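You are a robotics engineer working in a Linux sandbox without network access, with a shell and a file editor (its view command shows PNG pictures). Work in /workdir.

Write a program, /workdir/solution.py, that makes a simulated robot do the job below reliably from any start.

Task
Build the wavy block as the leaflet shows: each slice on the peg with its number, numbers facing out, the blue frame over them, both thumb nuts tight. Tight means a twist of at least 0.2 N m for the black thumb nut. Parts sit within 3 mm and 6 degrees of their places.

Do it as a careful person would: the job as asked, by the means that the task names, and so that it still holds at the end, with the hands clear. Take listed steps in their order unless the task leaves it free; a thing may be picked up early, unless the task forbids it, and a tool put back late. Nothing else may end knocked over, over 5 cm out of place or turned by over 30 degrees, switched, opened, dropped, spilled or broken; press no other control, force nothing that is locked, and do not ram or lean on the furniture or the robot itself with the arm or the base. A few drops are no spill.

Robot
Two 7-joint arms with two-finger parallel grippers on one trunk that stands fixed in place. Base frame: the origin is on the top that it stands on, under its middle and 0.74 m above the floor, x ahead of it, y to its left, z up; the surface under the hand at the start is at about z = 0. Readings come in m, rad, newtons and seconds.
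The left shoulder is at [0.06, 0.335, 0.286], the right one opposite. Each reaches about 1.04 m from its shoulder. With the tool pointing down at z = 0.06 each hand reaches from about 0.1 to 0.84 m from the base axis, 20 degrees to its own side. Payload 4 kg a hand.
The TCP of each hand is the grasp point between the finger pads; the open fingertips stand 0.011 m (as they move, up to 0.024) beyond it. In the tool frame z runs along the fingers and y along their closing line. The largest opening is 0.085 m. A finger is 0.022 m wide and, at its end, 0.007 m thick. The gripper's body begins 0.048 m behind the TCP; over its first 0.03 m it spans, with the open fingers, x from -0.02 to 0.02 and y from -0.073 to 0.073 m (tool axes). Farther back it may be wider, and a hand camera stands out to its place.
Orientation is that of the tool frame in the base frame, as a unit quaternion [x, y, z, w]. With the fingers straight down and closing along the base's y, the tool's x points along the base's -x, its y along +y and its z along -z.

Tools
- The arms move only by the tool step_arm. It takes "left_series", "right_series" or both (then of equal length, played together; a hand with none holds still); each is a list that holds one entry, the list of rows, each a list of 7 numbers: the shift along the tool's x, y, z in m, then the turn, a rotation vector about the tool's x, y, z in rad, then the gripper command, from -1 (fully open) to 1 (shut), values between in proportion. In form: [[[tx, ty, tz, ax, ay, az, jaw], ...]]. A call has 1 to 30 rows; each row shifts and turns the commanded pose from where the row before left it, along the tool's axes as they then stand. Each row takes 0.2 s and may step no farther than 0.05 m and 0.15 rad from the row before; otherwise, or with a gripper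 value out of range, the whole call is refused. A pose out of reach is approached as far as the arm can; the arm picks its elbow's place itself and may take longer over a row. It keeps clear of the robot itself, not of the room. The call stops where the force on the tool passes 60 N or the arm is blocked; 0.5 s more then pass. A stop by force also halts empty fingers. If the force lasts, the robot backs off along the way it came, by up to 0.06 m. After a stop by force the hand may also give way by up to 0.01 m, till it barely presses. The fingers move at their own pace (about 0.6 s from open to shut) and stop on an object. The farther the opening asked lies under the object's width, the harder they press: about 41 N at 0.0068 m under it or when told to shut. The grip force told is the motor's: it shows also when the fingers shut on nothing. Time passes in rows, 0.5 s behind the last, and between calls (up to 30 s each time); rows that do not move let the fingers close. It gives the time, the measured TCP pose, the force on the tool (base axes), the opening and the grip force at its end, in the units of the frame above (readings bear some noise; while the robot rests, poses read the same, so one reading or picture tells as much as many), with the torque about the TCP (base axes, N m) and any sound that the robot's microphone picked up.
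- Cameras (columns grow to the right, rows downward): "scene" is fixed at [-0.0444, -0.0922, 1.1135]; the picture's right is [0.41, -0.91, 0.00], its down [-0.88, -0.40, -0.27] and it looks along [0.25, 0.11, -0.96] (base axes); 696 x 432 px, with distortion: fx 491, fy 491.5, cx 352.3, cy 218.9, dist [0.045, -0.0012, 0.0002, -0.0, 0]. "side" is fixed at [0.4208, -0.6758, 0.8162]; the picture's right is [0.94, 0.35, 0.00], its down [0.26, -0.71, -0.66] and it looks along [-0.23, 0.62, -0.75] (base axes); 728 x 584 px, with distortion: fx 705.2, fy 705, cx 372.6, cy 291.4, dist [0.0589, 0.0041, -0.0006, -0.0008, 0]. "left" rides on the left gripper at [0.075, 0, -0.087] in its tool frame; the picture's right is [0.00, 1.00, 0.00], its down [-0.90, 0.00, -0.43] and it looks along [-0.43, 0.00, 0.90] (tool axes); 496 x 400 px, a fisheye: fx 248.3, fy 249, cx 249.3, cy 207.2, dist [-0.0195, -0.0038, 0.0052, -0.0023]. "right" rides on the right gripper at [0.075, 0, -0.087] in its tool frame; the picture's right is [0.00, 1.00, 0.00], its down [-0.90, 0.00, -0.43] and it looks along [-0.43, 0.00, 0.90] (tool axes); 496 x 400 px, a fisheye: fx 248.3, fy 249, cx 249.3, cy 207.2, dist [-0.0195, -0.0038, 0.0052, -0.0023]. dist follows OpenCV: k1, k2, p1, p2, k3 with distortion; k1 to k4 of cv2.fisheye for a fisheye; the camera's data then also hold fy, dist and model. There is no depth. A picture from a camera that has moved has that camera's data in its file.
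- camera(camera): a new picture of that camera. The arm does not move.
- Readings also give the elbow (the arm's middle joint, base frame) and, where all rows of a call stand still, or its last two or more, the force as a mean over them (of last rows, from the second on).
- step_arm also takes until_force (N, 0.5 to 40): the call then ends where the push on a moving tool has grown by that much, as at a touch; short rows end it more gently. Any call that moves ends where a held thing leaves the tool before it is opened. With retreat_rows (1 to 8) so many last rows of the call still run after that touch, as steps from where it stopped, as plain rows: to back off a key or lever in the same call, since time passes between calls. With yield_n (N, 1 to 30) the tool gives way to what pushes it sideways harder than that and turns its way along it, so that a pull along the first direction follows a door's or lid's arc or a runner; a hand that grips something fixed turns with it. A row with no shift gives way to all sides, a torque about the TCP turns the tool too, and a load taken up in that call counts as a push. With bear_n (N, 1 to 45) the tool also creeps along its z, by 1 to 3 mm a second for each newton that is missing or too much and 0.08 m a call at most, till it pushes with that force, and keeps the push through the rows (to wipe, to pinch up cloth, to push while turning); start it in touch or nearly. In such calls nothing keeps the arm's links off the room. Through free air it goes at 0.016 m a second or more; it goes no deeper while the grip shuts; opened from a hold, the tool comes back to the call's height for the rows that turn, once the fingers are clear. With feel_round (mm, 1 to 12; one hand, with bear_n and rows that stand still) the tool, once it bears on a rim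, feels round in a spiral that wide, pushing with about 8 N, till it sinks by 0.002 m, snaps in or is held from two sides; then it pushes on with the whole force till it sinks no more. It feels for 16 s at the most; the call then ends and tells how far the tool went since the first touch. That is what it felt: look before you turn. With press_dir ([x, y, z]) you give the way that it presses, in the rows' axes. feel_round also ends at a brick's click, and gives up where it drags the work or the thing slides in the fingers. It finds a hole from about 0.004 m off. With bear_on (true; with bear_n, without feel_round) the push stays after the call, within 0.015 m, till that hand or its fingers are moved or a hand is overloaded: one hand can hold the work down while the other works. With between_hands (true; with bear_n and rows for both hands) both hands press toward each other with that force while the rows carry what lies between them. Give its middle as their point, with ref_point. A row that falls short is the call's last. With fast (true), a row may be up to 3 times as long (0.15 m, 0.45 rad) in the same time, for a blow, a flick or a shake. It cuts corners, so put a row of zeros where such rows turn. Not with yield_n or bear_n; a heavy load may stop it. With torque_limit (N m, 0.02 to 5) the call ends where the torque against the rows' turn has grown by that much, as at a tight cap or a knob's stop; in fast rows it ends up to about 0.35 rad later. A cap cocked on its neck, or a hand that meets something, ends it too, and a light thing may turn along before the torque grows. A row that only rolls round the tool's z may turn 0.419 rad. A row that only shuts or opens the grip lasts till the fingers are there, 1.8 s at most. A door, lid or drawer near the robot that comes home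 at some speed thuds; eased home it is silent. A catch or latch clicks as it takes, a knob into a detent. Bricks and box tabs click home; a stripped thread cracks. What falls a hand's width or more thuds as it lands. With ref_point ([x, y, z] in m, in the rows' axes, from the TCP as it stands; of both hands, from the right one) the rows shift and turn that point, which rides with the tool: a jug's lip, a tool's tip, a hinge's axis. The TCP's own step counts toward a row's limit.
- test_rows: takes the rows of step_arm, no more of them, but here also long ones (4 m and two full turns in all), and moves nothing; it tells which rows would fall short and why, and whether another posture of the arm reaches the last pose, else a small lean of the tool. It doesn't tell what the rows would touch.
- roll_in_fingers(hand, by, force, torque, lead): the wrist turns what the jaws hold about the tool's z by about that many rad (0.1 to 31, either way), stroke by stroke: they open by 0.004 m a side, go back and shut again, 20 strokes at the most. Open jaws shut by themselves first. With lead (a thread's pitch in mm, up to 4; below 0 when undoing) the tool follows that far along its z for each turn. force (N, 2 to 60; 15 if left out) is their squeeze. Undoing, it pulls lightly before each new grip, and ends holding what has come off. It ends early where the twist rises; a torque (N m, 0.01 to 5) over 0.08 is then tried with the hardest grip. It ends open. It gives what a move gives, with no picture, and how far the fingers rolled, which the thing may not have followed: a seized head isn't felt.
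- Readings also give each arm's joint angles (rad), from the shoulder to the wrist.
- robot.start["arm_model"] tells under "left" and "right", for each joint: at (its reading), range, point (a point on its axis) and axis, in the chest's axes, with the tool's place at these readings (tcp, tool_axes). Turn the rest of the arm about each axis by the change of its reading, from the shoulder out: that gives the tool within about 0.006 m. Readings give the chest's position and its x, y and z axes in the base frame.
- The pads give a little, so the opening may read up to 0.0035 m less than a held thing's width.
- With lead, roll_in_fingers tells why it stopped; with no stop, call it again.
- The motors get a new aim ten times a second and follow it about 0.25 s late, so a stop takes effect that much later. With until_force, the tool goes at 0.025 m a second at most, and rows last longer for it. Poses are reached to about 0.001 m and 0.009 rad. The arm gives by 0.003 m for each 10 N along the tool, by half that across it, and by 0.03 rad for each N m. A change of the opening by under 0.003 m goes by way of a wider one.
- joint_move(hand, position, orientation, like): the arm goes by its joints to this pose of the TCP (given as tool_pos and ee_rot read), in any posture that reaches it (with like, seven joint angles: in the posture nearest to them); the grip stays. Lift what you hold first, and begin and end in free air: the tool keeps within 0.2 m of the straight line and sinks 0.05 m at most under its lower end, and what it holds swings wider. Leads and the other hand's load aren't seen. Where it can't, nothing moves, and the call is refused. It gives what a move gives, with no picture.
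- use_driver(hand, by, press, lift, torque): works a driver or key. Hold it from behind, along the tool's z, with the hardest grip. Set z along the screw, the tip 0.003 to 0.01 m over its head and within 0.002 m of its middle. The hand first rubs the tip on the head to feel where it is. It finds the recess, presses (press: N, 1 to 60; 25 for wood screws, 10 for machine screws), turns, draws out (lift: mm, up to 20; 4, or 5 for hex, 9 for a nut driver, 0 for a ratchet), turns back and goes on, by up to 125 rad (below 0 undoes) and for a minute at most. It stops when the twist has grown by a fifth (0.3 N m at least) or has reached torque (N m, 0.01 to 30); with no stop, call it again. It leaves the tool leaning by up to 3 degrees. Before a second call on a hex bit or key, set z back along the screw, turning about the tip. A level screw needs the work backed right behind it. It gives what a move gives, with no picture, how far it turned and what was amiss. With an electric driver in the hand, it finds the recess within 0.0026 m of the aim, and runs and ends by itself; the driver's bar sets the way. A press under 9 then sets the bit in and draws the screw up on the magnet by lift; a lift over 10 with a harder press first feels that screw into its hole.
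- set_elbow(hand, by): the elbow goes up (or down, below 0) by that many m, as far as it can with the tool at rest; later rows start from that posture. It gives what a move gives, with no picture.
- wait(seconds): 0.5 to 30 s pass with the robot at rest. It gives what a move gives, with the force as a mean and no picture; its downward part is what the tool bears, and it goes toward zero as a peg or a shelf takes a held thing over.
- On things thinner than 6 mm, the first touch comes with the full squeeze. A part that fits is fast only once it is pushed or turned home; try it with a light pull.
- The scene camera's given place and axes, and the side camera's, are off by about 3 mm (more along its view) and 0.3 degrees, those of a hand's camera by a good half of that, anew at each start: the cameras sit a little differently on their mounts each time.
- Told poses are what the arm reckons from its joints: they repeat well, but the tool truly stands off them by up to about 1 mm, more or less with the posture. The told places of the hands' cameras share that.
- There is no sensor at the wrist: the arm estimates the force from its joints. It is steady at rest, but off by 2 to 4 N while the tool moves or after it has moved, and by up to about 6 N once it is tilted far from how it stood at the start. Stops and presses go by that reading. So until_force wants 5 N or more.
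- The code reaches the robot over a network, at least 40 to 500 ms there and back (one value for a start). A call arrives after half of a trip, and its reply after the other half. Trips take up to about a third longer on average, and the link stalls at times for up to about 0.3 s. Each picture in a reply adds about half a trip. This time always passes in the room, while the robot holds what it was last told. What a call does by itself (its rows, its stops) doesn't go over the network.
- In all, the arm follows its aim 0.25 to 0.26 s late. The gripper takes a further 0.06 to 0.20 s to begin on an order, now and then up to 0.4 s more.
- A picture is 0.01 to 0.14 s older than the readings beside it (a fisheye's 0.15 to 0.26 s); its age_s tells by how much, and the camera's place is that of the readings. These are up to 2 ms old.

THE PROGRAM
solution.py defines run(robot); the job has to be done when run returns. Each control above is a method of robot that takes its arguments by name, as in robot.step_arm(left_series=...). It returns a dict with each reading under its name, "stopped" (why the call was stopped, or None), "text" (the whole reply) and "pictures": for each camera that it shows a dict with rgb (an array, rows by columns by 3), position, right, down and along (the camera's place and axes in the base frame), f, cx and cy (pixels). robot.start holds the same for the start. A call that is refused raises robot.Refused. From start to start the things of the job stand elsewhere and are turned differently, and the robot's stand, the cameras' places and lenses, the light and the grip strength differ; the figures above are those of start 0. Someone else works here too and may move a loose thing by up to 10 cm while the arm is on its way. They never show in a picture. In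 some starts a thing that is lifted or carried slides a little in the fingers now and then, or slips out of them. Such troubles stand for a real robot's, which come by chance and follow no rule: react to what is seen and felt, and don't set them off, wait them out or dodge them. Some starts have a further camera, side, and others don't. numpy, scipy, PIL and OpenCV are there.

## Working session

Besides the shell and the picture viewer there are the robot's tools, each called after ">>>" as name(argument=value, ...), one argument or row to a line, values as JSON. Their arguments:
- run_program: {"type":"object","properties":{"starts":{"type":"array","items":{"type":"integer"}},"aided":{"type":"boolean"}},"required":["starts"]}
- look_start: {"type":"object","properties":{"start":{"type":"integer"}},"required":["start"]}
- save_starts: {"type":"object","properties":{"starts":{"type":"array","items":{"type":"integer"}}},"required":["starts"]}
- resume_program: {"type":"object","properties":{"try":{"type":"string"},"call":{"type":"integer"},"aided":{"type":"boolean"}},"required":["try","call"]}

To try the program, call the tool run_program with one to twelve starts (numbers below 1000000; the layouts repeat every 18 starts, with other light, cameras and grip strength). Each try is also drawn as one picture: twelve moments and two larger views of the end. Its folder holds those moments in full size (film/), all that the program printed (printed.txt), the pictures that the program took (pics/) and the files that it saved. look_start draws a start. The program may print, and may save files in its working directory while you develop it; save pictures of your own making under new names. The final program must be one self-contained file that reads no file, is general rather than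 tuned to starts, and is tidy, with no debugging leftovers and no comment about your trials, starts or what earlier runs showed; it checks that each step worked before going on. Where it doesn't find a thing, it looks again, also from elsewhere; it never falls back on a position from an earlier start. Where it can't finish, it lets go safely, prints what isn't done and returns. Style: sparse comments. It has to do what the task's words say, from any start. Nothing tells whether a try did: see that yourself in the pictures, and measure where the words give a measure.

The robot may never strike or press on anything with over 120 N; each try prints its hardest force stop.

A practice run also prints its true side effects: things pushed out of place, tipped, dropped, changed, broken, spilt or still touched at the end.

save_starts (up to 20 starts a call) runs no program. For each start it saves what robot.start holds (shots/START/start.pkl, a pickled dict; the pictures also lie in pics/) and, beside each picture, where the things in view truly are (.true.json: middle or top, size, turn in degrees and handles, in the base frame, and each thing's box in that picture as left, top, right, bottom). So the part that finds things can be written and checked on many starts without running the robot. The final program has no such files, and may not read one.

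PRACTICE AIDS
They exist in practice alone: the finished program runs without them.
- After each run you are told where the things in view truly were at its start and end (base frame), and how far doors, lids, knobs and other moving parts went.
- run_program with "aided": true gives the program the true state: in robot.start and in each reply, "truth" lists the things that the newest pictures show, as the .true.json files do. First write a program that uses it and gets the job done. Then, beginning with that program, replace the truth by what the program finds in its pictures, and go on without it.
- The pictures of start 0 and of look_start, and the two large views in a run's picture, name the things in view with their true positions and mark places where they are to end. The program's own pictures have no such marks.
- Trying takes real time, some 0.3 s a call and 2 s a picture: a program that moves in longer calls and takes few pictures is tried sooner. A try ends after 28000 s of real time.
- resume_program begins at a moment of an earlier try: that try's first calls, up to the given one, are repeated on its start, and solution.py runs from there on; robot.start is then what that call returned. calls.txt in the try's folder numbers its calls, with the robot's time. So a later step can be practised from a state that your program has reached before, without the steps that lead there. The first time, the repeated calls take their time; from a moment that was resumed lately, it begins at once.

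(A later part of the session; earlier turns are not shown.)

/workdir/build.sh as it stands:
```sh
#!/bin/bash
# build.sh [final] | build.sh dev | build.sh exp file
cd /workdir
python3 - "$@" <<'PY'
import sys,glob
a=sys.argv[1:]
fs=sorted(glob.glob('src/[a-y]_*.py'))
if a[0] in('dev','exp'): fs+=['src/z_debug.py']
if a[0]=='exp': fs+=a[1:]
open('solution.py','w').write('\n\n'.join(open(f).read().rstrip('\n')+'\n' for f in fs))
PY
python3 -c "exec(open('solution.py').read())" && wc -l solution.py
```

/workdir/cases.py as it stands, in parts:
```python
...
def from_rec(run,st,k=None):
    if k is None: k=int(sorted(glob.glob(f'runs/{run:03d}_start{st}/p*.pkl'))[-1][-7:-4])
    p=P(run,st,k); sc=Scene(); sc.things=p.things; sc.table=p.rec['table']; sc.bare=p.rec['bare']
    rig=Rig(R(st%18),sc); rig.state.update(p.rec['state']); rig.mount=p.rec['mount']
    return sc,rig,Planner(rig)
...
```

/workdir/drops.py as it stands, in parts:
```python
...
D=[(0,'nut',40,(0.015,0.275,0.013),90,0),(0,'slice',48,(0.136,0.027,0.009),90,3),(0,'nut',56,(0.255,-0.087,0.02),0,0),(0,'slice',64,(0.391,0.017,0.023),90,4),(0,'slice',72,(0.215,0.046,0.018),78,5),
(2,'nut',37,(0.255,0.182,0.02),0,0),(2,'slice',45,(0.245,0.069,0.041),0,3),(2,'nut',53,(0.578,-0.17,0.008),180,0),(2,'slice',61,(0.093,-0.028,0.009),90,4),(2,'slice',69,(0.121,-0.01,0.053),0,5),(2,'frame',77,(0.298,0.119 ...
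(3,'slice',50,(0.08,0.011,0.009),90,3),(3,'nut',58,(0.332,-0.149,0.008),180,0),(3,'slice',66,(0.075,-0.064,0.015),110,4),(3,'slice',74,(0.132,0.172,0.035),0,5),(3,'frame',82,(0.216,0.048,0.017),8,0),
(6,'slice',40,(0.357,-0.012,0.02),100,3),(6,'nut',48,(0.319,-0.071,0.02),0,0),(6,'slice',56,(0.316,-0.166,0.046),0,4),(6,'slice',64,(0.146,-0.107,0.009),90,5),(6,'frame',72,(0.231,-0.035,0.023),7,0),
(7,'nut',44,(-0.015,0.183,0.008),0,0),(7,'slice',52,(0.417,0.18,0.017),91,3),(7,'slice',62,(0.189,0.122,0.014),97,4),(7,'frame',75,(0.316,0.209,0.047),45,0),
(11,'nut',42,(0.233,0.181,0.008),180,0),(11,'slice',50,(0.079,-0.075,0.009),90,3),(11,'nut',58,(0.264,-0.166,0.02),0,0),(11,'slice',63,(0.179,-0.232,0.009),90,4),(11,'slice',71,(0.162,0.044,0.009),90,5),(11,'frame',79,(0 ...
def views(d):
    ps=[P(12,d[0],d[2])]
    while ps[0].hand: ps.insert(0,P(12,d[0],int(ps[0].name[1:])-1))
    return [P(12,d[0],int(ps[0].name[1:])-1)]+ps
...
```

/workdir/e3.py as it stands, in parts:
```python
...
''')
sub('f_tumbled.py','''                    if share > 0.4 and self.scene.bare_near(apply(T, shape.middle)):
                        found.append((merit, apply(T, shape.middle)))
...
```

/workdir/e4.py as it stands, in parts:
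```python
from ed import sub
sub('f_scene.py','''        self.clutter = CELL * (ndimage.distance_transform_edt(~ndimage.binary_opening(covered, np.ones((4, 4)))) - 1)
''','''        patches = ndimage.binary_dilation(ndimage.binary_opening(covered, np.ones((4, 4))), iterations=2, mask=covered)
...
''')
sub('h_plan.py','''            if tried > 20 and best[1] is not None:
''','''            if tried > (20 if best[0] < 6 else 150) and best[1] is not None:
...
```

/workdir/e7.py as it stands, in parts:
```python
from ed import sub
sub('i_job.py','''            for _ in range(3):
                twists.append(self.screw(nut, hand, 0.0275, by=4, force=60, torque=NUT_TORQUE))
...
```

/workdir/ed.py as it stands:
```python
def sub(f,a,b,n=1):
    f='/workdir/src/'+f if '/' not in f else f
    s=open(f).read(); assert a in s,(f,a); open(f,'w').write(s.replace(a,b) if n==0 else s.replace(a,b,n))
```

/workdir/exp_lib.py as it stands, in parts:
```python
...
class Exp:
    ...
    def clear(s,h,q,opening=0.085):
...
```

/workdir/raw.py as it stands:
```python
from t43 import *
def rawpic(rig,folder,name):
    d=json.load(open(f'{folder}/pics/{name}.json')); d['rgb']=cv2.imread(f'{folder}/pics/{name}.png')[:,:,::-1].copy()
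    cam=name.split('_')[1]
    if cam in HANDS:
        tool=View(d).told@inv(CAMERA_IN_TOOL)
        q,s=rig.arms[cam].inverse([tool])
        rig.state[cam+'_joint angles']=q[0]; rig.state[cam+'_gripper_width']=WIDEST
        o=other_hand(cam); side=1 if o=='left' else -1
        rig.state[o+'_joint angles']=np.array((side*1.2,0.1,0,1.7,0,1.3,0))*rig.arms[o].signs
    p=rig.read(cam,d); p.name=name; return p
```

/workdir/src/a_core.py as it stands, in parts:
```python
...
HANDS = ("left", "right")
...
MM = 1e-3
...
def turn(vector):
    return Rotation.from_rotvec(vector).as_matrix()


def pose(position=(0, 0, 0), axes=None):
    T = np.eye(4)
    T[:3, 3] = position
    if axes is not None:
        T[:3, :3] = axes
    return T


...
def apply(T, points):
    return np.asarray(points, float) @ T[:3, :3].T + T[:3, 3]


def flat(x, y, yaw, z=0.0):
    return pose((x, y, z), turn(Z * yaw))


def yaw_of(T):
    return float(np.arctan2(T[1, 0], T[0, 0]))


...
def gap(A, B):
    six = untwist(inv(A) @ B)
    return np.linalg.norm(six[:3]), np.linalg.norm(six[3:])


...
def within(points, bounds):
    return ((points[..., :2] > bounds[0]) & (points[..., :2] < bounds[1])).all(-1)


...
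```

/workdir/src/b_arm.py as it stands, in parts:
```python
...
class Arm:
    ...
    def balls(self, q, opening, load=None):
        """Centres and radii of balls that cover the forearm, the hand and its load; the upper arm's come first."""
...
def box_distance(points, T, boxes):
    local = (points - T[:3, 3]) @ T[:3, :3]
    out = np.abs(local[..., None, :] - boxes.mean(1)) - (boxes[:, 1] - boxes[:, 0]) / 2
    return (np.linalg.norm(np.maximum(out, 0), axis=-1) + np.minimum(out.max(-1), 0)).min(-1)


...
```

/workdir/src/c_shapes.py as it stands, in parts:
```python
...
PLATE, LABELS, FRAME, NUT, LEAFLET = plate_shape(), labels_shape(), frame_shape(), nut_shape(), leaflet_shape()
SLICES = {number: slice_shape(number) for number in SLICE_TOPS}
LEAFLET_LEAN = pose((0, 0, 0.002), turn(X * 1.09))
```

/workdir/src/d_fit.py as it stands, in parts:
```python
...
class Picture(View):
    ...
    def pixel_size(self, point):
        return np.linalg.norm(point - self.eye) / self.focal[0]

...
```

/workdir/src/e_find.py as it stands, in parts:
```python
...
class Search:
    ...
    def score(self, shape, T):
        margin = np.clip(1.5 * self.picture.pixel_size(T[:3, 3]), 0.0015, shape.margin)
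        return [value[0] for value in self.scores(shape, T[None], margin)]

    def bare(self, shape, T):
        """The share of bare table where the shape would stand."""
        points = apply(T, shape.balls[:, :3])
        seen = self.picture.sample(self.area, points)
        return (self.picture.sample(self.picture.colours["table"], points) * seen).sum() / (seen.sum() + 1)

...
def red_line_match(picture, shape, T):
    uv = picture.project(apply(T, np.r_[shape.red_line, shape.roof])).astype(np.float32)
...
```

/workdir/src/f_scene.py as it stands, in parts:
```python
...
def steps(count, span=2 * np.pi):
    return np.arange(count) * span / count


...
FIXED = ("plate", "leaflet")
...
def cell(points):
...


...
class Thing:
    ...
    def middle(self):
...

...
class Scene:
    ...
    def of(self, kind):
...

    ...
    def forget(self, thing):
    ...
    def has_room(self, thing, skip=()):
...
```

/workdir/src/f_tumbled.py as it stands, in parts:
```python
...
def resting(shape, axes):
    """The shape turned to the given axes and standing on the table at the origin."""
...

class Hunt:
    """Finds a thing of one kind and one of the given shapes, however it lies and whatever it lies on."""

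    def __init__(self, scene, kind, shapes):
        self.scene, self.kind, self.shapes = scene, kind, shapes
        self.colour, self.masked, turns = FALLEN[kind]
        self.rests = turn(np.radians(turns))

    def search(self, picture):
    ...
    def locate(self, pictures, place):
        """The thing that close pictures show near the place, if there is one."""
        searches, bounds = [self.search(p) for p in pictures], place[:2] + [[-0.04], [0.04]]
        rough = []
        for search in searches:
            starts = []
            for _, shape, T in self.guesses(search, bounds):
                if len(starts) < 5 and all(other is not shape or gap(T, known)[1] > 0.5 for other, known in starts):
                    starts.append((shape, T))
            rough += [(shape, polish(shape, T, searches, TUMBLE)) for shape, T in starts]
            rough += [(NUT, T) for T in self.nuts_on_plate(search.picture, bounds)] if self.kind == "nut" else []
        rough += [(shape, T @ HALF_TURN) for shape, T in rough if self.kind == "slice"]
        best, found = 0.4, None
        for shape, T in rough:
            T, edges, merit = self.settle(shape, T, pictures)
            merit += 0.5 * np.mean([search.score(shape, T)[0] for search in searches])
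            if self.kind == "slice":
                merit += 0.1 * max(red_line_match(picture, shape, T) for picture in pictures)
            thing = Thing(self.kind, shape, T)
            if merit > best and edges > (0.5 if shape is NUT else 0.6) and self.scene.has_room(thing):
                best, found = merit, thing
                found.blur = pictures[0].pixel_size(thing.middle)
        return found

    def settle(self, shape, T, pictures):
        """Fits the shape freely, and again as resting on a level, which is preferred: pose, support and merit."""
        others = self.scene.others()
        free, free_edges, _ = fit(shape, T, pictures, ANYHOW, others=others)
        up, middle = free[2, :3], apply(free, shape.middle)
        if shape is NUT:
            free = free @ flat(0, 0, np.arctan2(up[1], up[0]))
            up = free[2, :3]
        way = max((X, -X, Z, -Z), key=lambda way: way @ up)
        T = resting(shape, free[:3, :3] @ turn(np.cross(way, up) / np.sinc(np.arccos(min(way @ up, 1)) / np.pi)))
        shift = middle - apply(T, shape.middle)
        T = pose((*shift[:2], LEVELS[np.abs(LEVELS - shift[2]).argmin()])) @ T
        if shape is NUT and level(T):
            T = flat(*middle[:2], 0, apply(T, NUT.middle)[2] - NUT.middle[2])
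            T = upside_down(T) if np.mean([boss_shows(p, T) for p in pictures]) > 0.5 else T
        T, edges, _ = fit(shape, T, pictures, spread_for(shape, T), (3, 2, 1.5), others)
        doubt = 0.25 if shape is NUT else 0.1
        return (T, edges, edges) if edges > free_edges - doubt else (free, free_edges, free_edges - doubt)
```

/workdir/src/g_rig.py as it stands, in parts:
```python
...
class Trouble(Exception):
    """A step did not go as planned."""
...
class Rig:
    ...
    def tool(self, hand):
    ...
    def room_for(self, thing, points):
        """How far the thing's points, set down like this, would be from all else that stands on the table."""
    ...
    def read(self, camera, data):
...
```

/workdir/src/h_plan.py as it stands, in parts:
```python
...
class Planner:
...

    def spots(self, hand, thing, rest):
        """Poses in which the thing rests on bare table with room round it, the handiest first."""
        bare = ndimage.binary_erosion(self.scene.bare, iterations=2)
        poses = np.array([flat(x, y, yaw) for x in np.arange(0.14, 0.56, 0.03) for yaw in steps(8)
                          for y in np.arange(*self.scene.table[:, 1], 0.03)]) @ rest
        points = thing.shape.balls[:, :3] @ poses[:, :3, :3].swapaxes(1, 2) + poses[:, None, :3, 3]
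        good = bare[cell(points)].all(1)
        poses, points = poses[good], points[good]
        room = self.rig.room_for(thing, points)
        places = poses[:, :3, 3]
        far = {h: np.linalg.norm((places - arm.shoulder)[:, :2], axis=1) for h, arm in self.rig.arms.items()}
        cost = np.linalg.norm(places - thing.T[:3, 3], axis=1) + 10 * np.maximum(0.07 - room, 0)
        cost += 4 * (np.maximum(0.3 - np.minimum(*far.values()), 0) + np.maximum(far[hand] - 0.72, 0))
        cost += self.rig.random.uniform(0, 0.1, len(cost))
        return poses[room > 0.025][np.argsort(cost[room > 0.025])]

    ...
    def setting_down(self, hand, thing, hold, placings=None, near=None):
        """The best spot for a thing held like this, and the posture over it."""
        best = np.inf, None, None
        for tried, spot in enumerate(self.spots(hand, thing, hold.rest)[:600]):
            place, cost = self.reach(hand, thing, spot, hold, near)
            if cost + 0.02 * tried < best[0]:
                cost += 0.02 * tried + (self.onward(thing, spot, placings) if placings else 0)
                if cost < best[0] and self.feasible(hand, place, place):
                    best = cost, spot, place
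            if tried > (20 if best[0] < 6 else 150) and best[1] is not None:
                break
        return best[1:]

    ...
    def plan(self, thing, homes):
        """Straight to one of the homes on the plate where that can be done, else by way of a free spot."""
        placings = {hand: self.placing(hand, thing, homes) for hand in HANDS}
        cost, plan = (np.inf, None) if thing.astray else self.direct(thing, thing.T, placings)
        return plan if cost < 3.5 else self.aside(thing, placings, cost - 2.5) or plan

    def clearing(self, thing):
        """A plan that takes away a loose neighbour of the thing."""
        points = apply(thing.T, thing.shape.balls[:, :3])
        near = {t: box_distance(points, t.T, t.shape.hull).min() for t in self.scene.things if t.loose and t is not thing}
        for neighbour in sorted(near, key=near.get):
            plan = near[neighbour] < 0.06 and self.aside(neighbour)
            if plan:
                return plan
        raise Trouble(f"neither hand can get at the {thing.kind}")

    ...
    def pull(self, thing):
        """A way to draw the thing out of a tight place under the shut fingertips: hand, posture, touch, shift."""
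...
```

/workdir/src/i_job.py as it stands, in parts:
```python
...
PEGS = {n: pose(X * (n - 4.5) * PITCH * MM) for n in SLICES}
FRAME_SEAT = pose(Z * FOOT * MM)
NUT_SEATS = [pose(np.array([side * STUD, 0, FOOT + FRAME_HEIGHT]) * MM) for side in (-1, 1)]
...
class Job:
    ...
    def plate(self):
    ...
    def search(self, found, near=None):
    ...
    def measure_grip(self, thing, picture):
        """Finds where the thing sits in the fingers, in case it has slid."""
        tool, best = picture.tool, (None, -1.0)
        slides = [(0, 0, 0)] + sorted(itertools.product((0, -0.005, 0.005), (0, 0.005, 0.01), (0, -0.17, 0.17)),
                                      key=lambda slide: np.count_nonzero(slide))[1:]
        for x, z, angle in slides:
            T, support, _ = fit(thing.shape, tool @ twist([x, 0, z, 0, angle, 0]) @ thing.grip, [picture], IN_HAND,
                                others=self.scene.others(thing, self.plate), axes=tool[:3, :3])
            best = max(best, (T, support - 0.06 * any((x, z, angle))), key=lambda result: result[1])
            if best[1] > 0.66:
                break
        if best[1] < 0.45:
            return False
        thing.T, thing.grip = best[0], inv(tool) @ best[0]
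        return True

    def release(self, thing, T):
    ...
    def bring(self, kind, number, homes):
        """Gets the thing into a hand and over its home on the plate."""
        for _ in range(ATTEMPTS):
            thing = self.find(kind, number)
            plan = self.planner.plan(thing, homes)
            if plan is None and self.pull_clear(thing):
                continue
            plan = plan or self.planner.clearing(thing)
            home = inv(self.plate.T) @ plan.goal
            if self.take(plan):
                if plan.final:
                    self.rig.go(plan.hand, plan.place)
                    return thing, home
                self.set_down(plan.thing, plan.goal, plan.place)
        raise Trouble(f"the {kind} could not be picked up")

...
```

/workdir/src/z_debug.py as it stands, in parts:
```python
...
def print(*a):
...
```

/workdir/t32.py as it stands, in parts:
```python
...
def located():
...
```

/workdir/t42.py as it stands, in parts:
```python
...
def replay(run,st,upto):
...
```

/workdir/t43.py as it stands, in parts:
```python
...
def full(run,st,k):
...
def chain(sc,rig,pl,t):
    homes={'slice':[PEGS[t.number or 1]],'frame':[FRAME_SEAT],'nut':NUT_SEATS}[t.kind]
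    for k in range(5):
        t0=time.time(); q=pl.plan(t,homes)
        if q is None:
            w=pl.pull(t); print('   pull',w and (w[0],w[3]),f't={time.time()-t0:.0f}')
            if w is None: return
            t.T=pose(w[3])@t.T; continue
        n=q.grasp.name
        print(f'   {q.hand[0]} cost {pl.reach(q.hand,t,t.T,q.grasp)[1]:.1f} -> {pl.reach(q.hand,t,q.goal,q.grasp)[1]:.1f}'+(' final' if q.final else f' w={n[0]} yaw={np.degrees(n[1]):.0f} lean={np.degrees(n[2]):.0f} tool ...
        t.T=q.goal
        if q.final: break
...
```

View /workdir/v/a.png

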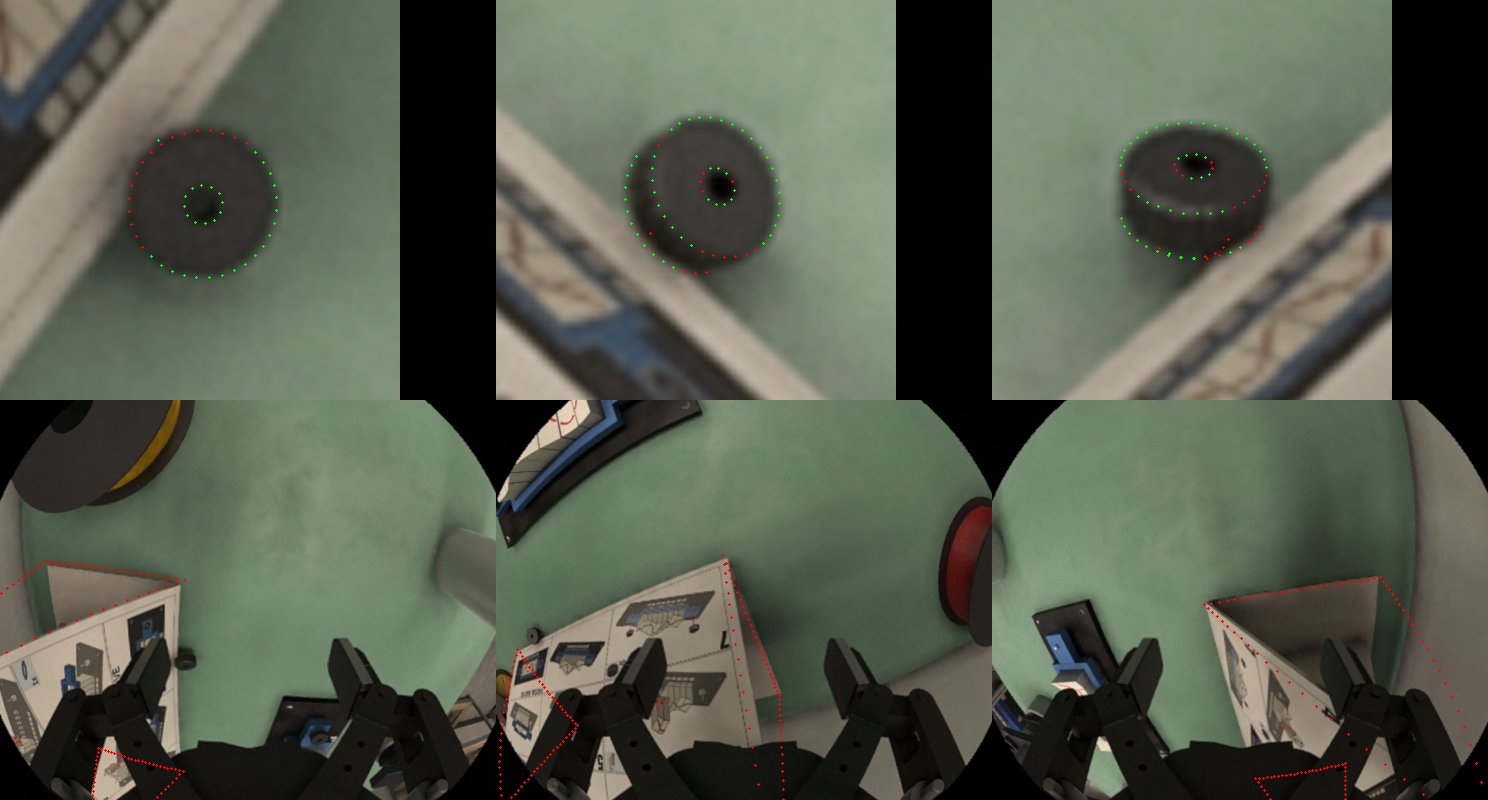

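```bash
cd /workdir && python3 - <<'E'
from ed import sub
# leaflet's foot
sub('c_shapes.py','LEAFLET_LEAN = pose((0, 0, 0.002), turn(X * 1.09))','LEAFLET_LEAN = pose((0, 0, 0.002), turn(X * 1.09))\nBEHIND_LEAFLET = np.array([[(-220, -10, -180), (220, 297, 0)]]) * MM')
sub('f_scene.py','''            return False
        return all(box_distance(points, T, shape.boxes)''','''            return False
        if any(box_distance(thing.middle, leaflet.T, BEHIND_LEAFLET) < 0 for leaflet in self.of("leaflet")):
            return False
        return all(box_distance(points, T, shape.boxes)''')
# locate
sub('f_tumbled.py','''        best, found = 0.4, None
        for shape, T in rough:
            T, edges, merit = self.settle(shape, T, pictures)
            merit += 0.5 * np.mean([search.score(shape, T)[0] for search in searches])
            if self.kind == "slice":
                merit += 0.1 * max(red_line_match(picture, shape, T) for picture in pictures)
            thing = Thing(self.kind, shape, T)
            if merit > best and edges > (0.5 if shape is NUT else 0.6) and self.scene.has_room(thing):
                best, found = merit, thing
                found.blur = pictures[0].pixel_size(thing.middle)
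        return found

    def settle(self, shape, T, pictures):
        """Fits the shape freely, and again as resting on a level, which is preferred: pose, support and merit."""
''','''        if self.kind == "nut" and rough:
            rough += [(NUT, T) for T in leaning_nuts(np.median([apply(T, NUT.middle) for _, T in rough], axis=0))]
        best, found = 0.55, None
        for shape, start in rough:
            for T, edges, doubt in self.settle(shape, start, pictures):
                thing = Thing(self.kind, shape, T)
                if edges > (0.5 if shape is NUT else 0.6) and thing.middle[2] > 0.003 and self.scene.has_room(thing):
                    merit = edges - doubt + 0.5 * np.mean([search.score(shape, T)[0] for search in searches])
                    if self.kind == "slice":
                        merit += 0.1 * max(red_line_match(picture, shape, T) for picture in pictures)
                    if merit > best:
                        best, found = merit, thing
                        found.blur = pictures[0].pixel_size(thing.middle)
        return found

    def settle(self, shape, T, pictures):
        """Fits the shape as resting on a level, and freely, which is less likely: each with pose, support and doubt."""
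''')
sub('f_tumbled.py','''        doubt = 0.25 if shape is NUT else 0.1
        return (T, edges, edges) if edges > free_edges - doubt else (free, free_edges, free_edges - doubt)''','''        return (T, edges, 0.0), (free, free_edges, 0.25 if shape is NUT else 0.1)''')
sub('f_tumbled.py','''class Hunt:''','''def leaning_nuts(middle):
    """Poses of a nut that leans in one way or another; its outline tells little about that."""
    return [pose(middle, turn(Z * yaw) @ turn(Y * lean)) @ pose(-NUT.middle)
            for yaw, lean in itertools.product(steps(8), np.radians([20, 45, 70, 110, 135, 160]))]


class Hunt:''')
# planner
sub('h_plan.py','''    def spots(self, hand, thing, rest):
        """Poses in which the thing rests on bare table with room round it, the handiest first."""''','''    def spots(self, hand, thing, rest, takers):
        """Poses in which the thing rests on bare table with room round it, the handiest for the hand and a taker first."""''')
sub('h_plan.py','''        cost += self.rig.random.uniform(0, 0.1, len(cost))''','''        cost += 8 * np.maximum(np.min([far[h] for h in takers], axis=0) - 0.68, 0)
        cost += self.rig.random.uniform(0, 0.1, len(cost))''')
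sub('h_plan.py','''        best = np.inf, None, None
        for tried, spot in enumerate(self.spots(hand, thing, hold.rest)[:600]):''','''        best, takers = (np.inf, None, None), [h for h in placings or () if placings[h][0] < np.inf] or HANDS
        for tried, spot in enumerate(self.spots(hand, thing, hold.rest, takers)[:600]):''')
sub('h_plan.py','''        """A plan that takes away a loose neighbour of the thing."""''','''        """A plan that takes away a loose neighbour of the thing, if there is one."""''')
sub('h_plan.py','''                return plan
        raise Trouble(f"neither hand can get at the {thing.kind}")
''','''                return plan
''')
sub('i_job.py','''            plan = plan or self.planner.clearing(thing)
''','''            plan = plan or self.planner.clearing(thing)
            if plan is None:
                self.scene.forget(thing)
                raise Trouble(f"neither hand can get at the {kind}")
''')
E
cat > t53.py <<'E'
from raw import *
k=int(sorted(glob.glob('runs/027_start62/p*.pkl'))[-1][-7:-4])
sc,rig,pl=full(27,62,k)
sc.things=[t for t in sc.things if not(t.kind=='nut' and t.T[1,3]>0)]
F='runs/026_start62'
h=Hunt(sc,'nut',[NUT])
for names,place in (('577_right 579_right 582_right',None),('458_right 460_right 462_right',(0.375,-0.14,0.01))):
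    ps=[rawpic(rig,F,n) for n in names.split()]
    if place is None: place=np.mean([p.tool[:3,3] for p in ps],0)*(1,1,0)+Z*0.01
    t0=time.time(); t=h.locate(ps,np.array(place)); print(place,t and (t.middle,t.T[:3,2]),time.time()-t0)
sc.things.append(t)
NUT_SEATS[:]=[s for s in NUT_SEATS if all(gap(o.home,s)[0]>0.01 for o in sc.of('nut') if o.home is not None)]
chain(sc,rig,pl,t)
E
cat > t54.py <<'E'
from t32 import *
L=located()
for d in D[int(sys.argv[1])::2]:
    v=views(d); sc=Scene(); sc.things=v[-1].things; sc.table=v[-1].rec['table']; sc.bare=v[-1].rec['bare']
    h=Hunt(sc,d[1],[SLICES[d[5]] if d[5] else SH[d[1]]])
    close=v[2:] if len(v)>3 else [p for p in v if p.hand]
    t0=time.time(); r=h.locate(close,np.array(d[3])+(0.01,-0.01,0))
    print(d,len(close),r and (r.middle.round(3),np.degrees(np.arccos(r.T[2,2])).round()),'| old',L[d] is not None and np.degrees(np.arccos(L[d][2,2])).round(),'%.0fs'%(time.time()-t0),flush=True)
E
python3 t53.py; (python3 t54.py 0 > o1.txt & python3 t54.py 1 > o2.txt; wait); cat o1.txt o2.txt
```

```text
[0.4144 0.1778 0.01  ] None 5.043849229812622
(0.375, -0.14, 0.01) (array([ 0.3816, -0.1386,  0.0091]), array([-0.346 ,  0.3367,  0.8758])) 5.8970606327056885
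   r cost 1.1 -> 0.8 w=0.0252 yaw=60 lean=15 tool tilt 25->15 to [ 0.32 -0.11] tilt 0 t=5
   r cost 0.6 -> 1.1 final t=0
(0, 'nut', 40, (0.015, 0.275, 0.013), 90, 0) 1 None | old False 0s
(0, 'nut', 56, (0.255, -0.087, 0.02), 0, 0) 3 (array([ 0.256, -0.088,  0.02 ]), np.float64(0.0)) | old 0.0 7s
(0, 'slice', 72, (0.215, 0.046, 0.018), 78, 5) 3 (array([0.217, 0.045, 0.019]), np.float64(77.0)) | old 77.0 3s
(2, 'slice', 45, (0.245, 0.069, 0.041), 0, 3) 3 (array([0.245, 0.068, 0.04 ]), np.float64(0.0)) | old 0.0 4s
(2, 'slice', 61, (0.093, -0.028, 0.009), 90, 4) 3 (array([ 0.093, -0.029,  0.009]), np.float64(90.0)) | old 90.0 2s
(2, 'frame', 77, (0.298, 0.119, 0.024), 8, 0) 3 (array([0.298, 0.12 , 0.025]), np.float64(8.0)) | old 8.0 3s
(3, 'nut', 58, (0.332, -0.149, 0.008), 180, 0) 3 (array([ 0.332, -0.149,  0.008]), np.float64(180.0)) | old 180.0 5s
(3, 'slice', 74, (0.132, 0.172, 0.035), 0, 5) 3 (array([0.132, 0.172, 0.035]), np.float64(0.0)) | old 0.0 4s
(6, 'slice', 40, (0.357, -0.012, 0.02), 100, 3) 3 (array([ 0.358, -0.012,  0.022]), np.float64(101.0)) | old 101.0 4s
(6, 'slice', 56, (0.316, -0.166, 0.046), 0, 4) 3 (array([ 0.315, -0.166,  0.047]), np.float64(0.0)) | old 0.0 4s
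(6, 'frame', 72, (0.231, -0.035, 0.023), 7, 0) 3 (array([ 0.232, -0.035,  0.025]), np.float64(7.0)) | old 7.0 3s
(7, 'slice', 52, (0.417, 0.18, 0.017), 91, 3) 3 (array([0.416, 0.181, 0.016]), np.float64(91.0)) | old 91.0 4s
(7, 'frame', 75, (0.316, 0.209, 0.047), 45, 0) 3 (array([0.316, 0.209, 0.046]), np.float64(45.0)) | old 45.0 2s
(11, 'slice', 50, (0.079, -0.075, 0.009), 90, 3) 3 (array([ 0.08 , -0.074,  0.009]), np.float64(90.0)) | old 90.0 4s
(11, 'slice', 63, (0.179, -0.232, 0.009), 90, 4) 1 None | old False 0s
(11, 'frame', 79, (0.233, -0.14, 0.019), 0, 0) 3 (array([ 0.234, -0.14 ,  0.019]), np.float64(0.0)) | old 0.0 2s
(0, 'slice', 48, (0.136, 0.027, 0.009), 90, 3) 3 (array([0.136, 0.027, 0.01 ]), np.float64(90.0)) | old 90.0 4s
(0, 'slice', 64, (0.391, 0.017, 0.023), 90, 4) 3 (array([0.391, 0.017, 0.023]), np.float64(90.0)) | old 90.0 4s
(2, 'nut', 37, (0.255, 0.182, 0.02), 0, 0) 3 (array([0.255, 0.182, 0.019]), np.float64(0.0)) | old 0.0 8s
(2, 'nut', 53, (0.578, -0.17, 0.008), 180, 0) 3 (array([ 0.579, -0.169,  0.008]), np.float64(180.0)) | old 180.0 6s
(2, 'slice', 69, (0.121, -0.01, 0.053), 0, 5) 3 (array([ 0.121, -0.01 ,  0.054]), np.float64(0.0)) | old 0.0 4s
(3, 'slice', 50, (0.08, 0.011, 0.009), 90, 3) 3 (array([0.079, 0.011, 0.009]), np.float64(90.0)) | old 90.0 4s
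(3, 'slice', 66, (0.075, -0.064, 0.015), 110, 4) 3 (array([ 0.074, -0.064,  0.016]), np.float64(110.0)) | old 110.0 4s
(3, 'frame', 82, (0.216, 0.048, 0.017), 8, 0) 3 (array([0.216, 0.047, 0.018]), np.float64(8.0)) | old 8.0 3s
(6, 'nut', 48, (0.319, -0.071, 0.02), 0, 0) 3 None | old 4.0 8s
(6, 'slice', 64, (0.146, -0.107, 0.009), 90, 5) 3 (array([ 0.147, -0.107,  0.011]), np.float64(90.0)) | old 90.0 4s
(7, 'nut', 44, (-0.015, 0.183, 0.008), 0, 0) 1 (array([-0.014,  0.186,  0.007]), np.float64(0.0)) | old 0.0 2s
(7, 'slice', 62, (0.189, 0.122, 0.014), 97, 4) 3 (array([0.188, 0.123, 0.013]), np.float64(98.0)) | old 98.0 4s
(11, 'nut', 42, (0.233, 0.181, 0.008), 180, 0) 3 (array([0.235, 0.182, 0.008]), np.float64(180.0)) | old 180.0 6s
(11, 'nut', 58, (0.264, -0.166, 0.02), 0, 0) 3 (array([ 0.265, -0.165,  0.019]), np.float64(0.0)) | old 0.0 8s
(11, 'slice', 71, (0.162, 0.044, 0.009), 90, 5) 3 (array([0.164, 0.045, 0.009]), np.float64(90.0)) | old 90.0 3s
```

```bash
cd /workdir && cat > t55.py <<'E'
from raw import *
_s=Hunt.settle; res=[]
def st(self,shape,T,ps):
    r=_s(self,shape,T,ps)
    for T,e,d in r:
        t=Thing('nut',NUT,T)
        if t.middle[2]>0.003 and self.scene.has_room(t): res.append((e,d,np.mean([self.search(p).score(shape,T)[0] for p in ps]),t.middle.round(3),np.degrees(np.arccos(np.clip(T[2,2],-1,1))).round()))
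    return r
Hunt.settle=st
def show(name):
    print(name)
    for dd in (0,0.25):
        for r in sorted([r for r in res if r[1]==dd],key=lambda r:-r[0])[:2]: print('    edges %.2f doubt %.2f outline %.2f'%r[:3],*r[3:])
    res.clear()
if sys.argv[1]=='0':
  for d in D:
    if d[1]!='nut': continue
    v=views(d); sc=Scene(); sc.things=v[-1].things; sc.table=v[-1].rec['table']; sc.bare=v[-1].rec['bare']
    close=v[2:] if len(v)>3 else [p for p in v if p.hand]
    Hunt(sc,'nut',[NUT]).locate(close,np.array(d[3])+(0.01,-0.01,0)); show(d)
else:
  # circles round other things, hunted as if for a nut
  for d in D:
    if d[1]=='nut': continue
    v=views(d); sc=Scene(); sc.things=v[-1].things; sc.table=v[-1].rec['table']; sc.bare=v[-1].rec['bare']
    close=v[2:] if len(v)>3 else [p for p in v if p.hand]
    if len(close)>1: Hunt(sc,'nut',[NUT]).locate(close,np.array(d[3])+(0.01,-0.01,0)); show(d)
E
(python3 t55.py 0 > o1.txt & python3 t55.py 1 > o2.txt; wait); cat o1.txt; cat o2.txt
```

```text
(0, 'nut', 40, (0.015, 0.275, 0.013), 90, 0)
(0, 'nut', 56, (0.255, -0.087, 0.02), 0, 0)
    edges 0.59 doubt 0.00 outline 0.19 [ 0.256 -0.088  0.02 ] 0.0
    edges 0.59 doubt 0.00 outline 0.19 [ 0.257 -0.088  0.02 ] 0.0
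    edges 0.73 doubt 0.25 outline 0.25 [ 0.257 -0.088  0.021] 4.0
    edges 0.72 doubt 0.25 outline 0.21 [ 0.257 -0.088  0.021] 6.0
(2, 'nut', 37, (0.255, 0.182, 0.02), 0, 0)
    edges 0.57 doubt 0.00 outline 0.00 [0.255 0.182 0.019] 0.0
    edges 0.56 doubt 0.00 outline 0.00 [0.255 0.182 0.019] 0.0
    edges 0.76 doubt 0.25 outline 0.00 [0.256 0.182 0.02 ] 5.0
    edges 0.76 doubt 0.25 outline 0.00 [0.256 0.182 0.02 ] 5.0
(2, 'nut', 53, (0.578, -0.17, 0.008), 180, 0)
    edges 0.78 doubt 0.00 outline 0.79 [ 0.579 -0.169  0.008] 180.0
    edges 0.78 doubt 0.00 outline 0.79 [ 0.579 -0.169  0.008] 180.0
    edges 0.79 doubt 0.25 outline 0.77 [ 0.579 -0.169  0.009] 177.0
    edges 0.79 doubt 0.25 outline 0.77 [ 0.579 -0.169  0.009] 177.0
(3, 'nut', 58, (0.332, -0.149, 0.008), 180, 0)
    edges 0.78 doubt 0.00 outline 0.86 [ 0.332 -0.149  0.008] 180.0
    edges 0.78 doubt 0.00 outline 0.86 [ 0.332 -0.149  0.008] 180.0
    edges 0.78 doubt 0.25 outline 0.87 [ 0.332 -0.149  0.008] 179.0
    edges 0.78 doubt 0.25 outline 0.87 [ 0.332 -0.149  0.008] 179.0
(6, 'nut', 48, (0.319, -0.071, 0.02), 0, 0)
    edges 0.50 doubt 0.00 outline 0.00 [ 0.318 -0.071  0.02 ] 0.0
    edges 0.49 doubt 0.00 outline 0.00 [ 0.318 -0.071  0.02 ] 0.0
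    edges 0.73 doubt 0.25 outline 0.00 [ 0.318 -0.07   0.022] 5.0
    edges 0.71 doubt 0.25 outline 0.00 [ 0.318 -0.07   0.022] 6.0
(7, 'nut', 44, (-0.015, 0.183, 0.008), 0, 0)
    edges 0.61 doubt 0.00 outline 0.58 [-0.013  0.186  0.007] 0.0
    edges 0.61 doubt 0.00 outline 0.61 [-0.013  0.186  0.007] 0.0
    edges 0.66 doubt 0.25 outline 0.39 [-0.018  0.182  0.011] 46.0
    edges 0.62 doubt 0.25 outline 0.86 [-0.019  0.184  0.01 ] 153.0
(11, 'nut', 42, (0.233, 0.181, 0.008), 180, 0)
    edges 0.77 doubt 0.00 outline 0.80 [0.235 0.182 0.008] 180.0
    edges 0.77 doubt 0.00 outline 0.79 [0.235 0.182 0.008] 180.0
    edges 0.77 doubt 0.25 outline 0.77 [0.235 0.182 0.008] 178.0
    edges 0.77 doubt 0.25 outline 0.80 [0.235 0.182 0.008] 178.0
(11, 'nut', 58, (0.264, -0.166, 0.02), 0, 0)
    edges 0.64 doubt 0.00 outline 0.00 [ 0.265 -0.165  0.019] 0.0
    edges 0.64 doubt 0.00 outline 0.00 [ 0.265 -0.165  0.019] 0.0
    edges 0.74 doubt 0.25 outline 0.00 [ 0.265 -0.165  0.019] 3.0
    edges 0.73 doubt 0.25 outline 0.00 [ 0.265 -0.166  0.019] 4.0
(0, 'slice', 48, (0.136, 0.027, 0.009), 90, 3)
    edges 0.30 doubt 0.00 outline 0.74 [ 0.142 -0.003  0.012] 90.0
    edges 0.30 doubt 0.00 outline 0.75 [ 0.142 -0.003  0.012] 90.0
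    edges 0.33 doubt 0.25 outline 0.69 [ 0.142 -0.003  0.011] 93.0
    edges 0.33 doubt 0.25 outline 0.69 [ 0.142 -0.002  0.012] 94.0
(0, 'slice', 64, (0.391, 0.017, 0.023), 90, 4)
    edges 0.24 doubt 0.00 outline 0.64 [0.415 0.025 0.024] 90.0
    edges 0.24 doubt 0.00 outline 0.66 [0.419 0.021 0.024] 90.0
    edges 0.35 doubt 0.25 outline 0.62 [ 0.384 -0.016  0.032] 66.0
    edges 0.28 doubt 0.25 outline 0.63 [0.42  0.02  0.025] 94.0
(0, 'slice', 72, (0.215, 0.046, 0.018), 78, 5)
    edges 0.25 doubt 0.00 outline 0.74 [0.196 0.073 0.012] 90.0
    edges 0.25 doubt 0.00 outline 0.74 [0.196 0.073 0.013] 90.0
    edges 0.26 doubt 0.25 outline 0.66 [0.197 0.072 0.018] 84.0
    edges 0.26 doubt 0.25 outline 0.00 [0.246 0.067 0.021] 163.0
(2, 'slice', 45, (0.245, 0.069, 0.041), 0, 3)
    edges 0.30 doubt 0.00 outline 0.04 [0.242 0.091 0.019] 0.0
    edges 0.27 doubt 0.00 outline 0.49 [0.227 0.082 0.024] 90.0
    edges 0.34 doubt 0.25 outline 0.00 [0.26  0.08  0.025] 77.0
    edges 0.30 doubt 0.25 outline 0.05 [0.242 0.091 0.02 ] 1.0
(2, 'slice', 61, (0.093, -0.028, 0.009), 90, 4)
    edges 0.25 doubt 0.00 outline 0.67 [ 0.113 -0.054  0.012] 90.0
    edges 0.25 doubt 0.00 outline 0.67 [ 0.113 -0.054  0.012] 90.0
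    edges 0.34 doubt 0.25 outline 0.69 [ 0.113 -0.055  0.016] 71.0
    edges 0.29 doubt 0.25 outline 0.68 [ 0.113 -0.054  0.017] 67.0
(2, 'slice', 69, (0.121, -0.01, 0.053), 0, 5)
    edges 0.26 doubt 0.00 outline 0.54 [0.102 0.004 0.024] 90.0
    edges 0.26 doubt 0.00 outline 0.71 [0.103 0.004 0.024] 90.0
    edges 0.33 doubt 0.25 outline 0.71 [0.103 0.004 0.02 ] 98.0
    edges 0.30 doubt 0.25 outline 0.50 [ 0.114 -0.056  0.013] 105.0
(2, 'frame', 77, (0.298, 0.119, 0.024), 8, 0)
    edges 0.23 doubt 0.00 outline 0.00 [0.33  0.114 0.046] 90.0
    edges 0.23 doubt 0.00 outline 0.00 [0.33  0.114 0.046] 90.0
    edges 0.32 doubt 0.25 outline 0.00 [0.33  0.114 0.04 ] 77.0
    edges 0.32 doubt 0.25 outline -0.00 [0.33  0.114 0.043] 108.0
(3, 'slice', 50, (0.08, 0.011, 0.009), 90, 3)
    edges 0.36 doubt 0.00 outline 0.60 [0.099 0.008 0.013] 90.0
    edges 0.32 doubt 0.00 outline 0.63 [0.1   0.004 0.012] 90.0
    edges 0.33 doubt 0.25 outline 0.66 [0.099 0.003 0.008] 92.0
    edges 0.29 doubt 0.25 outline 0.64 [0.096 0.001 0.005] 66.0
(3, 'slice', 66, (0.075, -0.064, 0.015), 110, 4)
    edges 0.29 doubt 0.00 outline 0.52 [ 0.071 -0.093  0.013] 90.0
    edges 0.29 doubt 0.00 outline 0.51 [ 0.071 -0.093  0.013] 90.0
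    edges 0.29 doubt 0.25 outline 0.60 [ 0.069 -0.093  0.007] 96.0
    edges 0.22 doubt 0.25 outline 0.64 [ 0.067 -0.092  0.009] 94.0
(3, 'slice', 74, (0.132, 0.172, 0.035), 0, 5)
    edges 0.27 doubt 0.00 outline 0.58 [0.118 0.156 0.013] 90.0
    edges 0.24 doubt 0.00 outline 0.56 [0.117 0.155 0.013] 90.0
    edges 0.27 doubt 0.25 outline 0.57 [0.119 0.154 0.006] 112.0
    edges 0.26 doubt 0.25 outline 0.59 [0.118 0.155 0.008] 81.0
(3, 'frame', 82, (0.216, 0.048, 0.017), 8, 0)
    edges 0.30 doubt 0.00 outline 0.23 [ 0.223 -0.005  0.012] 90.0
    edges 0.29 doubt 0.00 outline 0.21 [ 0.224 -0.006  0.013] 90.0
    edges 0.35 doubt 0.25 outline 0.00 [ 0.243 -0.007  0.019] 171.0
    edges 0.32 doubt 0.25 outline 0.29 [ 0.222 -0.005  0.017] 109.0
(6, 'slice', 40, (0.357, -0.012, 0.02), 100, 3)
    edges 0.24 doubt 0.00 outline 0.63 [ 0.377 -0.005  0.013] 90.0
    edges 0.21 doubt 0.00 outline 0.44 [ 0.383 -0.016  0.013] 90.0
    edges 0.32 doubt 0.25 outline 0.64 [ 0.378 -0.014  0.012] 68.0
    edges 0.32 doubt 0.25 outline 0.65 [ 0.378 -0.014  0.013] 68.0
(6, 'slice', 56, (0.316, -0.166, 0.046), 0, 4)
    edges 0.23 doubt 0.00 outline 0.00 [ 0.321 -0.159  0.024] 90.0
    edges 0.22 doubt 0.00 outline 0.00 [ 0.319 -0.16   0.024] 90.0
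    edges 0.25 doubt 0.25 outline 0.00 [ 0.319 -0.159  0.026] 102.0
    edges 0.20 doubt 0.25 outline 0.00 [ 0.302 -0.152  0.039] 3.0
(6, 'slice', 64, (0.146, -0.107, 0.009), 90, 5)
    edges 0.27 doubt 0.00 outline 0.70 [ 0.141 -0.08   0.012] 90.0
    edges 0.23 doubt 0.00 outline 0.71 [ 0.155 -0.14   0.012] 90.0
    edges 0.33 doubt 0.25 outline 0.64 [ 0.141 -0.08   0.011] 94.0
    edges 0.29 doubt 0.25 outline 0.75 [ 0.183 -0.109  0.01 ] 79.0
(6, 'frame', 72, (0.231, -0.035, 0.023), 7, 0)
    edges 0.36 doubt 0.00 outline 0.00 [ 0.244 -0.028  0.024] 90.0
    edges 0.36 doubt 0.00 outline 0.00 [ 0.244 -0.029  0.024] 90.0
    edges 0.45 doubt 0.25 outline 0.00 [ 0.245 -0.027  0.02 ] 68.0
    edges 0.40 doubt 0.25 outline 0.00 [ 0.244 -0.028  0.022] 109.0
(7, 'slice', 52, (0.417, 0.18, 0.017), 91, 3)
    edges 0.25 doubt 0.00 outline 0.69 [0.435 0.204 0.012] 90.0
    edges 0.22 doubt 0.00 outline 0.61 [0.391 0.205 0.024] 90.0
    edges 0.26 doubt 0.25 outline 0.69 [0.435 0.204 0.011] 91.0
    edges 0.23 doubt 0.25 outline 0.56 [0.433 0.169 0.011] 107.0
(7, 'slice', 62, (0.189, 0.122, 0.014), 97, 4)
    edges 0.24 doubt 0.00 outline 0.67 [0.191 0.09  0.012] 90.0
    edges 0.24 doubt 0.00 outline 0.67 [0.191 0.09  0.012] 90.0
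    edges 0.35 doubt 0.25 outline 0.70 [0.192 0.09  0.019] 70.0
    edges 0.30 doubt 0.25 outline 0.70 [0.192 0.09  0.02 ] 74.0
(7, 'frame', 75, (0.316, 0.209, 0.047), 45, 0)
    edges 0.25 doubt 0.00 outline 0.13 [0.351 0.19  0.024] 90.0
    edges 0.25 doubt 0.00 outline 0.00 [0.306 0.183 0.04 ] 0.0
    edges 0.26 doubt 0.25 outline 0.14 [0.351 0.189 0.025] 76.0
    edges 0.23 doubt 0.25 outline 0.00 [0.306 0.183 0.04 ] 3.0
(11, 'slice', 50, (0.079, -0.075, 0.009), 90, 3)
    edges 0.22 doubt 0.00 outline 0.69 [ 0.099 -0.052  0.012] 90.0
    edges 0.21 doubt 0.00 outline 0.62 [ 0.059 -0.054  0.012] 90.0
    edges 0.36 doubt 0.25 outline 0.66 [ 0.062 -0.085  0.018] 72.0
    edges 0.35 doubt 0.25 outline 0.68 [ 0.063 -0.086  0.019] 70.0
(11, 'slice', 71, (0.162, 0.044, 0.009), 90, 5)
    edges 0.28 doubt 0.00 outline 0.71 [0.154 0.07  0.012] 90.0
    edges 0.23 doubt 0.00 outline 0.50 [0.148 0.055 0.012] 90.0
    edges 0.29 doubt 0.25 outline 0.69 [0.154 0.07  0.01 ] 92.0
    edges 0.27 doubt 0.25 outline 0.65 [0.137 0.028 0.017] 68.0
(11, 'frame', 79, (0.233, -0.14, 0.019), 0, 0)
    edges 0.60 doubt 0.00 outline 0.00 [ 0.275 -0.166  0.019] 0.0
    edges 0.60 doubt 0.00 outline 0.00 [ 0.275 -0.166  0.019] 0.0
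    edges 0.69 doubt 0.25 outline 0.00 [ 0.275 -0.165  0.021] 8.0
    edges 0.68 doubt 0.25 outline 0.00 [ 0.275 -0.165  0.02 ] 8.0
```

```bash
cd /workdir && python3 - <<'E'
from ed import sub
sub('f_tumbled.py','best, found = 0.55, None','best, found = 0.4, None')
E
cat > t56.py <<'E'
from t43 import *
import copy
part=int(sys.argv[1]); N=int(sys.argv[2]); rng=np.random.default_rng(part+int(sys.argv[3]) if len(sys.argv)>3 else part)
runs=[(25,s) for s in range(42,54)]+[(18,s) for s in (37,38,39,40,41)]+[(18,36)]
for run,st in runs[part::2]:
    k=int(sorted(glob.glob(f'runs/{run:03d}_start{st}/p*.pkl'))[-1][-7:-4])
    sc,rig,pl=from_rec(run,st,k); r=P(run,st,k).rec
    if 'clutter' in r: sc.seen,sc.clutter=r['seen'],r['clutter']
    else:
        z=replay(run,st,30); sc.seen,sc.clutter=z.seen,z.clutter
    fixed=[t for t in sc.things if t.kind in FIXED]; plate=sc.of('plate')[0]
    def home(kind,shape,h,n=None):
        t=Thing(kind,shape,plate.T@h); t.home=h; t.number=n; return t
    for i in range(N):
        kind=('nut','slice','nut','slice','frame')[i%5]
        n=int(rng.integers(1,9)) if kind=='slice' else 9
        sc.things=fixed+[home('slice',SLICES[m],PEGS[m],m) for m in range(1,n)]
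        if kind=='nut':
            j=int(rng.integers(2)); sc.things+=[home('frame',FRAME,FRAME_SEAT),home('nut',NUT,NUT_SEATS[j])]; homes=[NUT_SEATS[1-j]]; shape=NUT
        elif kind=='frame': homes=[FRAME_SEAT]; shape=FRAME
        else: homes=[PEGS[n]]; shape=SLICES[n]
        while True:
            t=Thing(kind,shape,flat(rng.uniform(-0.05,0.6),rng.uniform(*(sc.table[:,1]+(0.05,-0.05))),rng.uniform(0,6.28))); t.number=n if kind=='slice' else None
            pts=apply(t.T,shape.balls[:,:3])
            if rig.room_for(t,pts)>0.02 and sc.bare[cell(pts)].all() and sc.has_room(t): break
        sc.things.append(t); s=f'{st} {kind}{t.number or ""} at {t.T[:2,3].round(2)} yaw {np.degrees(yaw_of(t.T)):.0f} home {(plate.T@homes[0])[:2,3].round(2)}:'; t0=time.time(); ok=False
        for hop in range(5):
            q=pl.plan(t,homes)
            if q is None:
                w=pl.pull(t); s+=' PULL' if w else ' STUCK'
                if w is None: break
                t.T=pose(w[3])@t.T; continue
            s+=f' {q.hand[0]}'+('!' if q.final else f'{q.goal[:2,3].round(2)}'); t.T=q.goal
            if q.final: ok=True; break
        print('ok ' if ok else 'BAD',s,f't={time.time()-t0:.0f}',flush=True)
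E
(timeout 560 python3 t56.py 0 20 > o1.txt 2>&1 & timeout 560 python3 t56.py 1 20 > o2.txt 2>&1; wait); cat o1.txt o2.txt | wc -l; cat o1.txt o2.txt | grep "BAD\|PULL\|Error\|line"; cat o1.txt o2.txt | awk '{print $NF}' | cut -c3- | sort -n | tail -8
```

```text
360
ok  36 slice3 at [0.06 0.06] yaw -122 home [0.29 0.09]: PULL r[0.14 0.07] r! t=2
4
4
4
4
4
4
5
5
```

```bash
cd /workdir && cat o1.txt o2.txt | sed 's/.*://' | awk '{print NF}' | sort | uniq -c | head; python3 - <<'E'
s=open('t56.py').read()
s=s.replace("t=Thing(kind,shape,flat(rng.uniform(-0.05,0.6),rng.uniform(*(sc.table[:,1]+(0.05,-0.05))),rng.uniform(0,6.28)))",
 "rest=rests[kind][rng.integers(len(rests[kind]))]; t=Thing(kind,shape,flat(rng.uniform(-0.05,0.6),rng.uniform(*(sc.table[:,1]+(0.03,-0.03))),rng.uniform(0,6.28))@resting(shape,turn(np.radians(rest))))")
s=s.replace("if rig.room_for(t,pts)>0.02 and sc.bare[cell(pts)].all() and sc.has_room(t): break",
 "if 0<rig.room_for(t,apply(t.T,shape.points))<0.006 and within(pts,sc.table).all() and sc.has_room(t): break")
s=s.replace("runs=[","rests={'nut':[(0,0,0),(0,180,0),(0,90,0),(0,42,0),(0,28,0)],'slice':[(0,90,0),(0,-90,0),(0,0,0),(100,0,0)],'frame':[(0,0,0)]}\nruns=[",1)
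s=s.replace("yaw {np","rest {rest} yaw {np").replace("('nut','slice','nut','slice','frame')[i%5]","('nut','slice')[i%2]")
open('t57.py','w').write(s)
E
(timeout 560 python3 t57.py 0 8 > o1.txt 2>&1 & timeout 560 python3 t57.py 1 8 > o2.txt 2>&1; wait); cat o1.txt o2.txt | wc -l; cat o1.txt o2.txt | grep -c PULL;  cat o1.txt o2.txt | grep "BAD\|Error\|line"; cat o1.txt o2.txt | awk '{print $NF}' | cut -c3- | sort -n | tail -8
```

```text
    253 2
     55 4
     48 5
      4 6
123
30
BAD 42 nut at [-0.   -0.33] rest (0, 42, 0) yaw -153 home [ 0.29 -0.15]: STUCK t=58
BAD 41 slice3 at [ 0.02 -0.42] rest (0, 90, 0) yaw 109 home [0.29 0.09]: STUCK t=2
BAD 41 slice7 at [ 0.1  -0.42] rest (0, 90, 0) yaw 166 home [0.29 0.01]: STUCK t=2
BAD 43 nut at [0.05 0.03] rest (0, 42, 0) yaw 7 home [0.29 0.05]: STUCK t=152
BAD 47 slice6 at [0.11 0.02] rest (100, 0, 0) yaw -45 home [ 0.29 -0.07]: STUCK t=40
BAD 51 nut at [ 0.01 -0.38] rest (0, 42, 0) yaw 99 home [0.29 0.27]: STUCK t=27
BAD 53 slice1 at [-0.01 -0.38] rest (0, 90, 0) yaw 101 home [0.29 0.03]: STUCK t=1
BAD 53 slice1 at [0.08 0.04] rest (0, 0, 0) yaw 134 home [0.29 0.03]: STUCK t=45
BAD 38 slice2 at [0.07 0.05] rest (100, 0, 0) yaw 11 home [0.29 0.11]: STUCK t=33
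27
28
31
33
40
45
58
152
```

```bash
cd /workdir && ./build.sh dev && rm -rf src_bak8 && cp -r src src_bak8 && df -h /workdir | tail -1
```

```text
2223 solution.py
/dev/vda        252G  9.1G   73G  12% /
```

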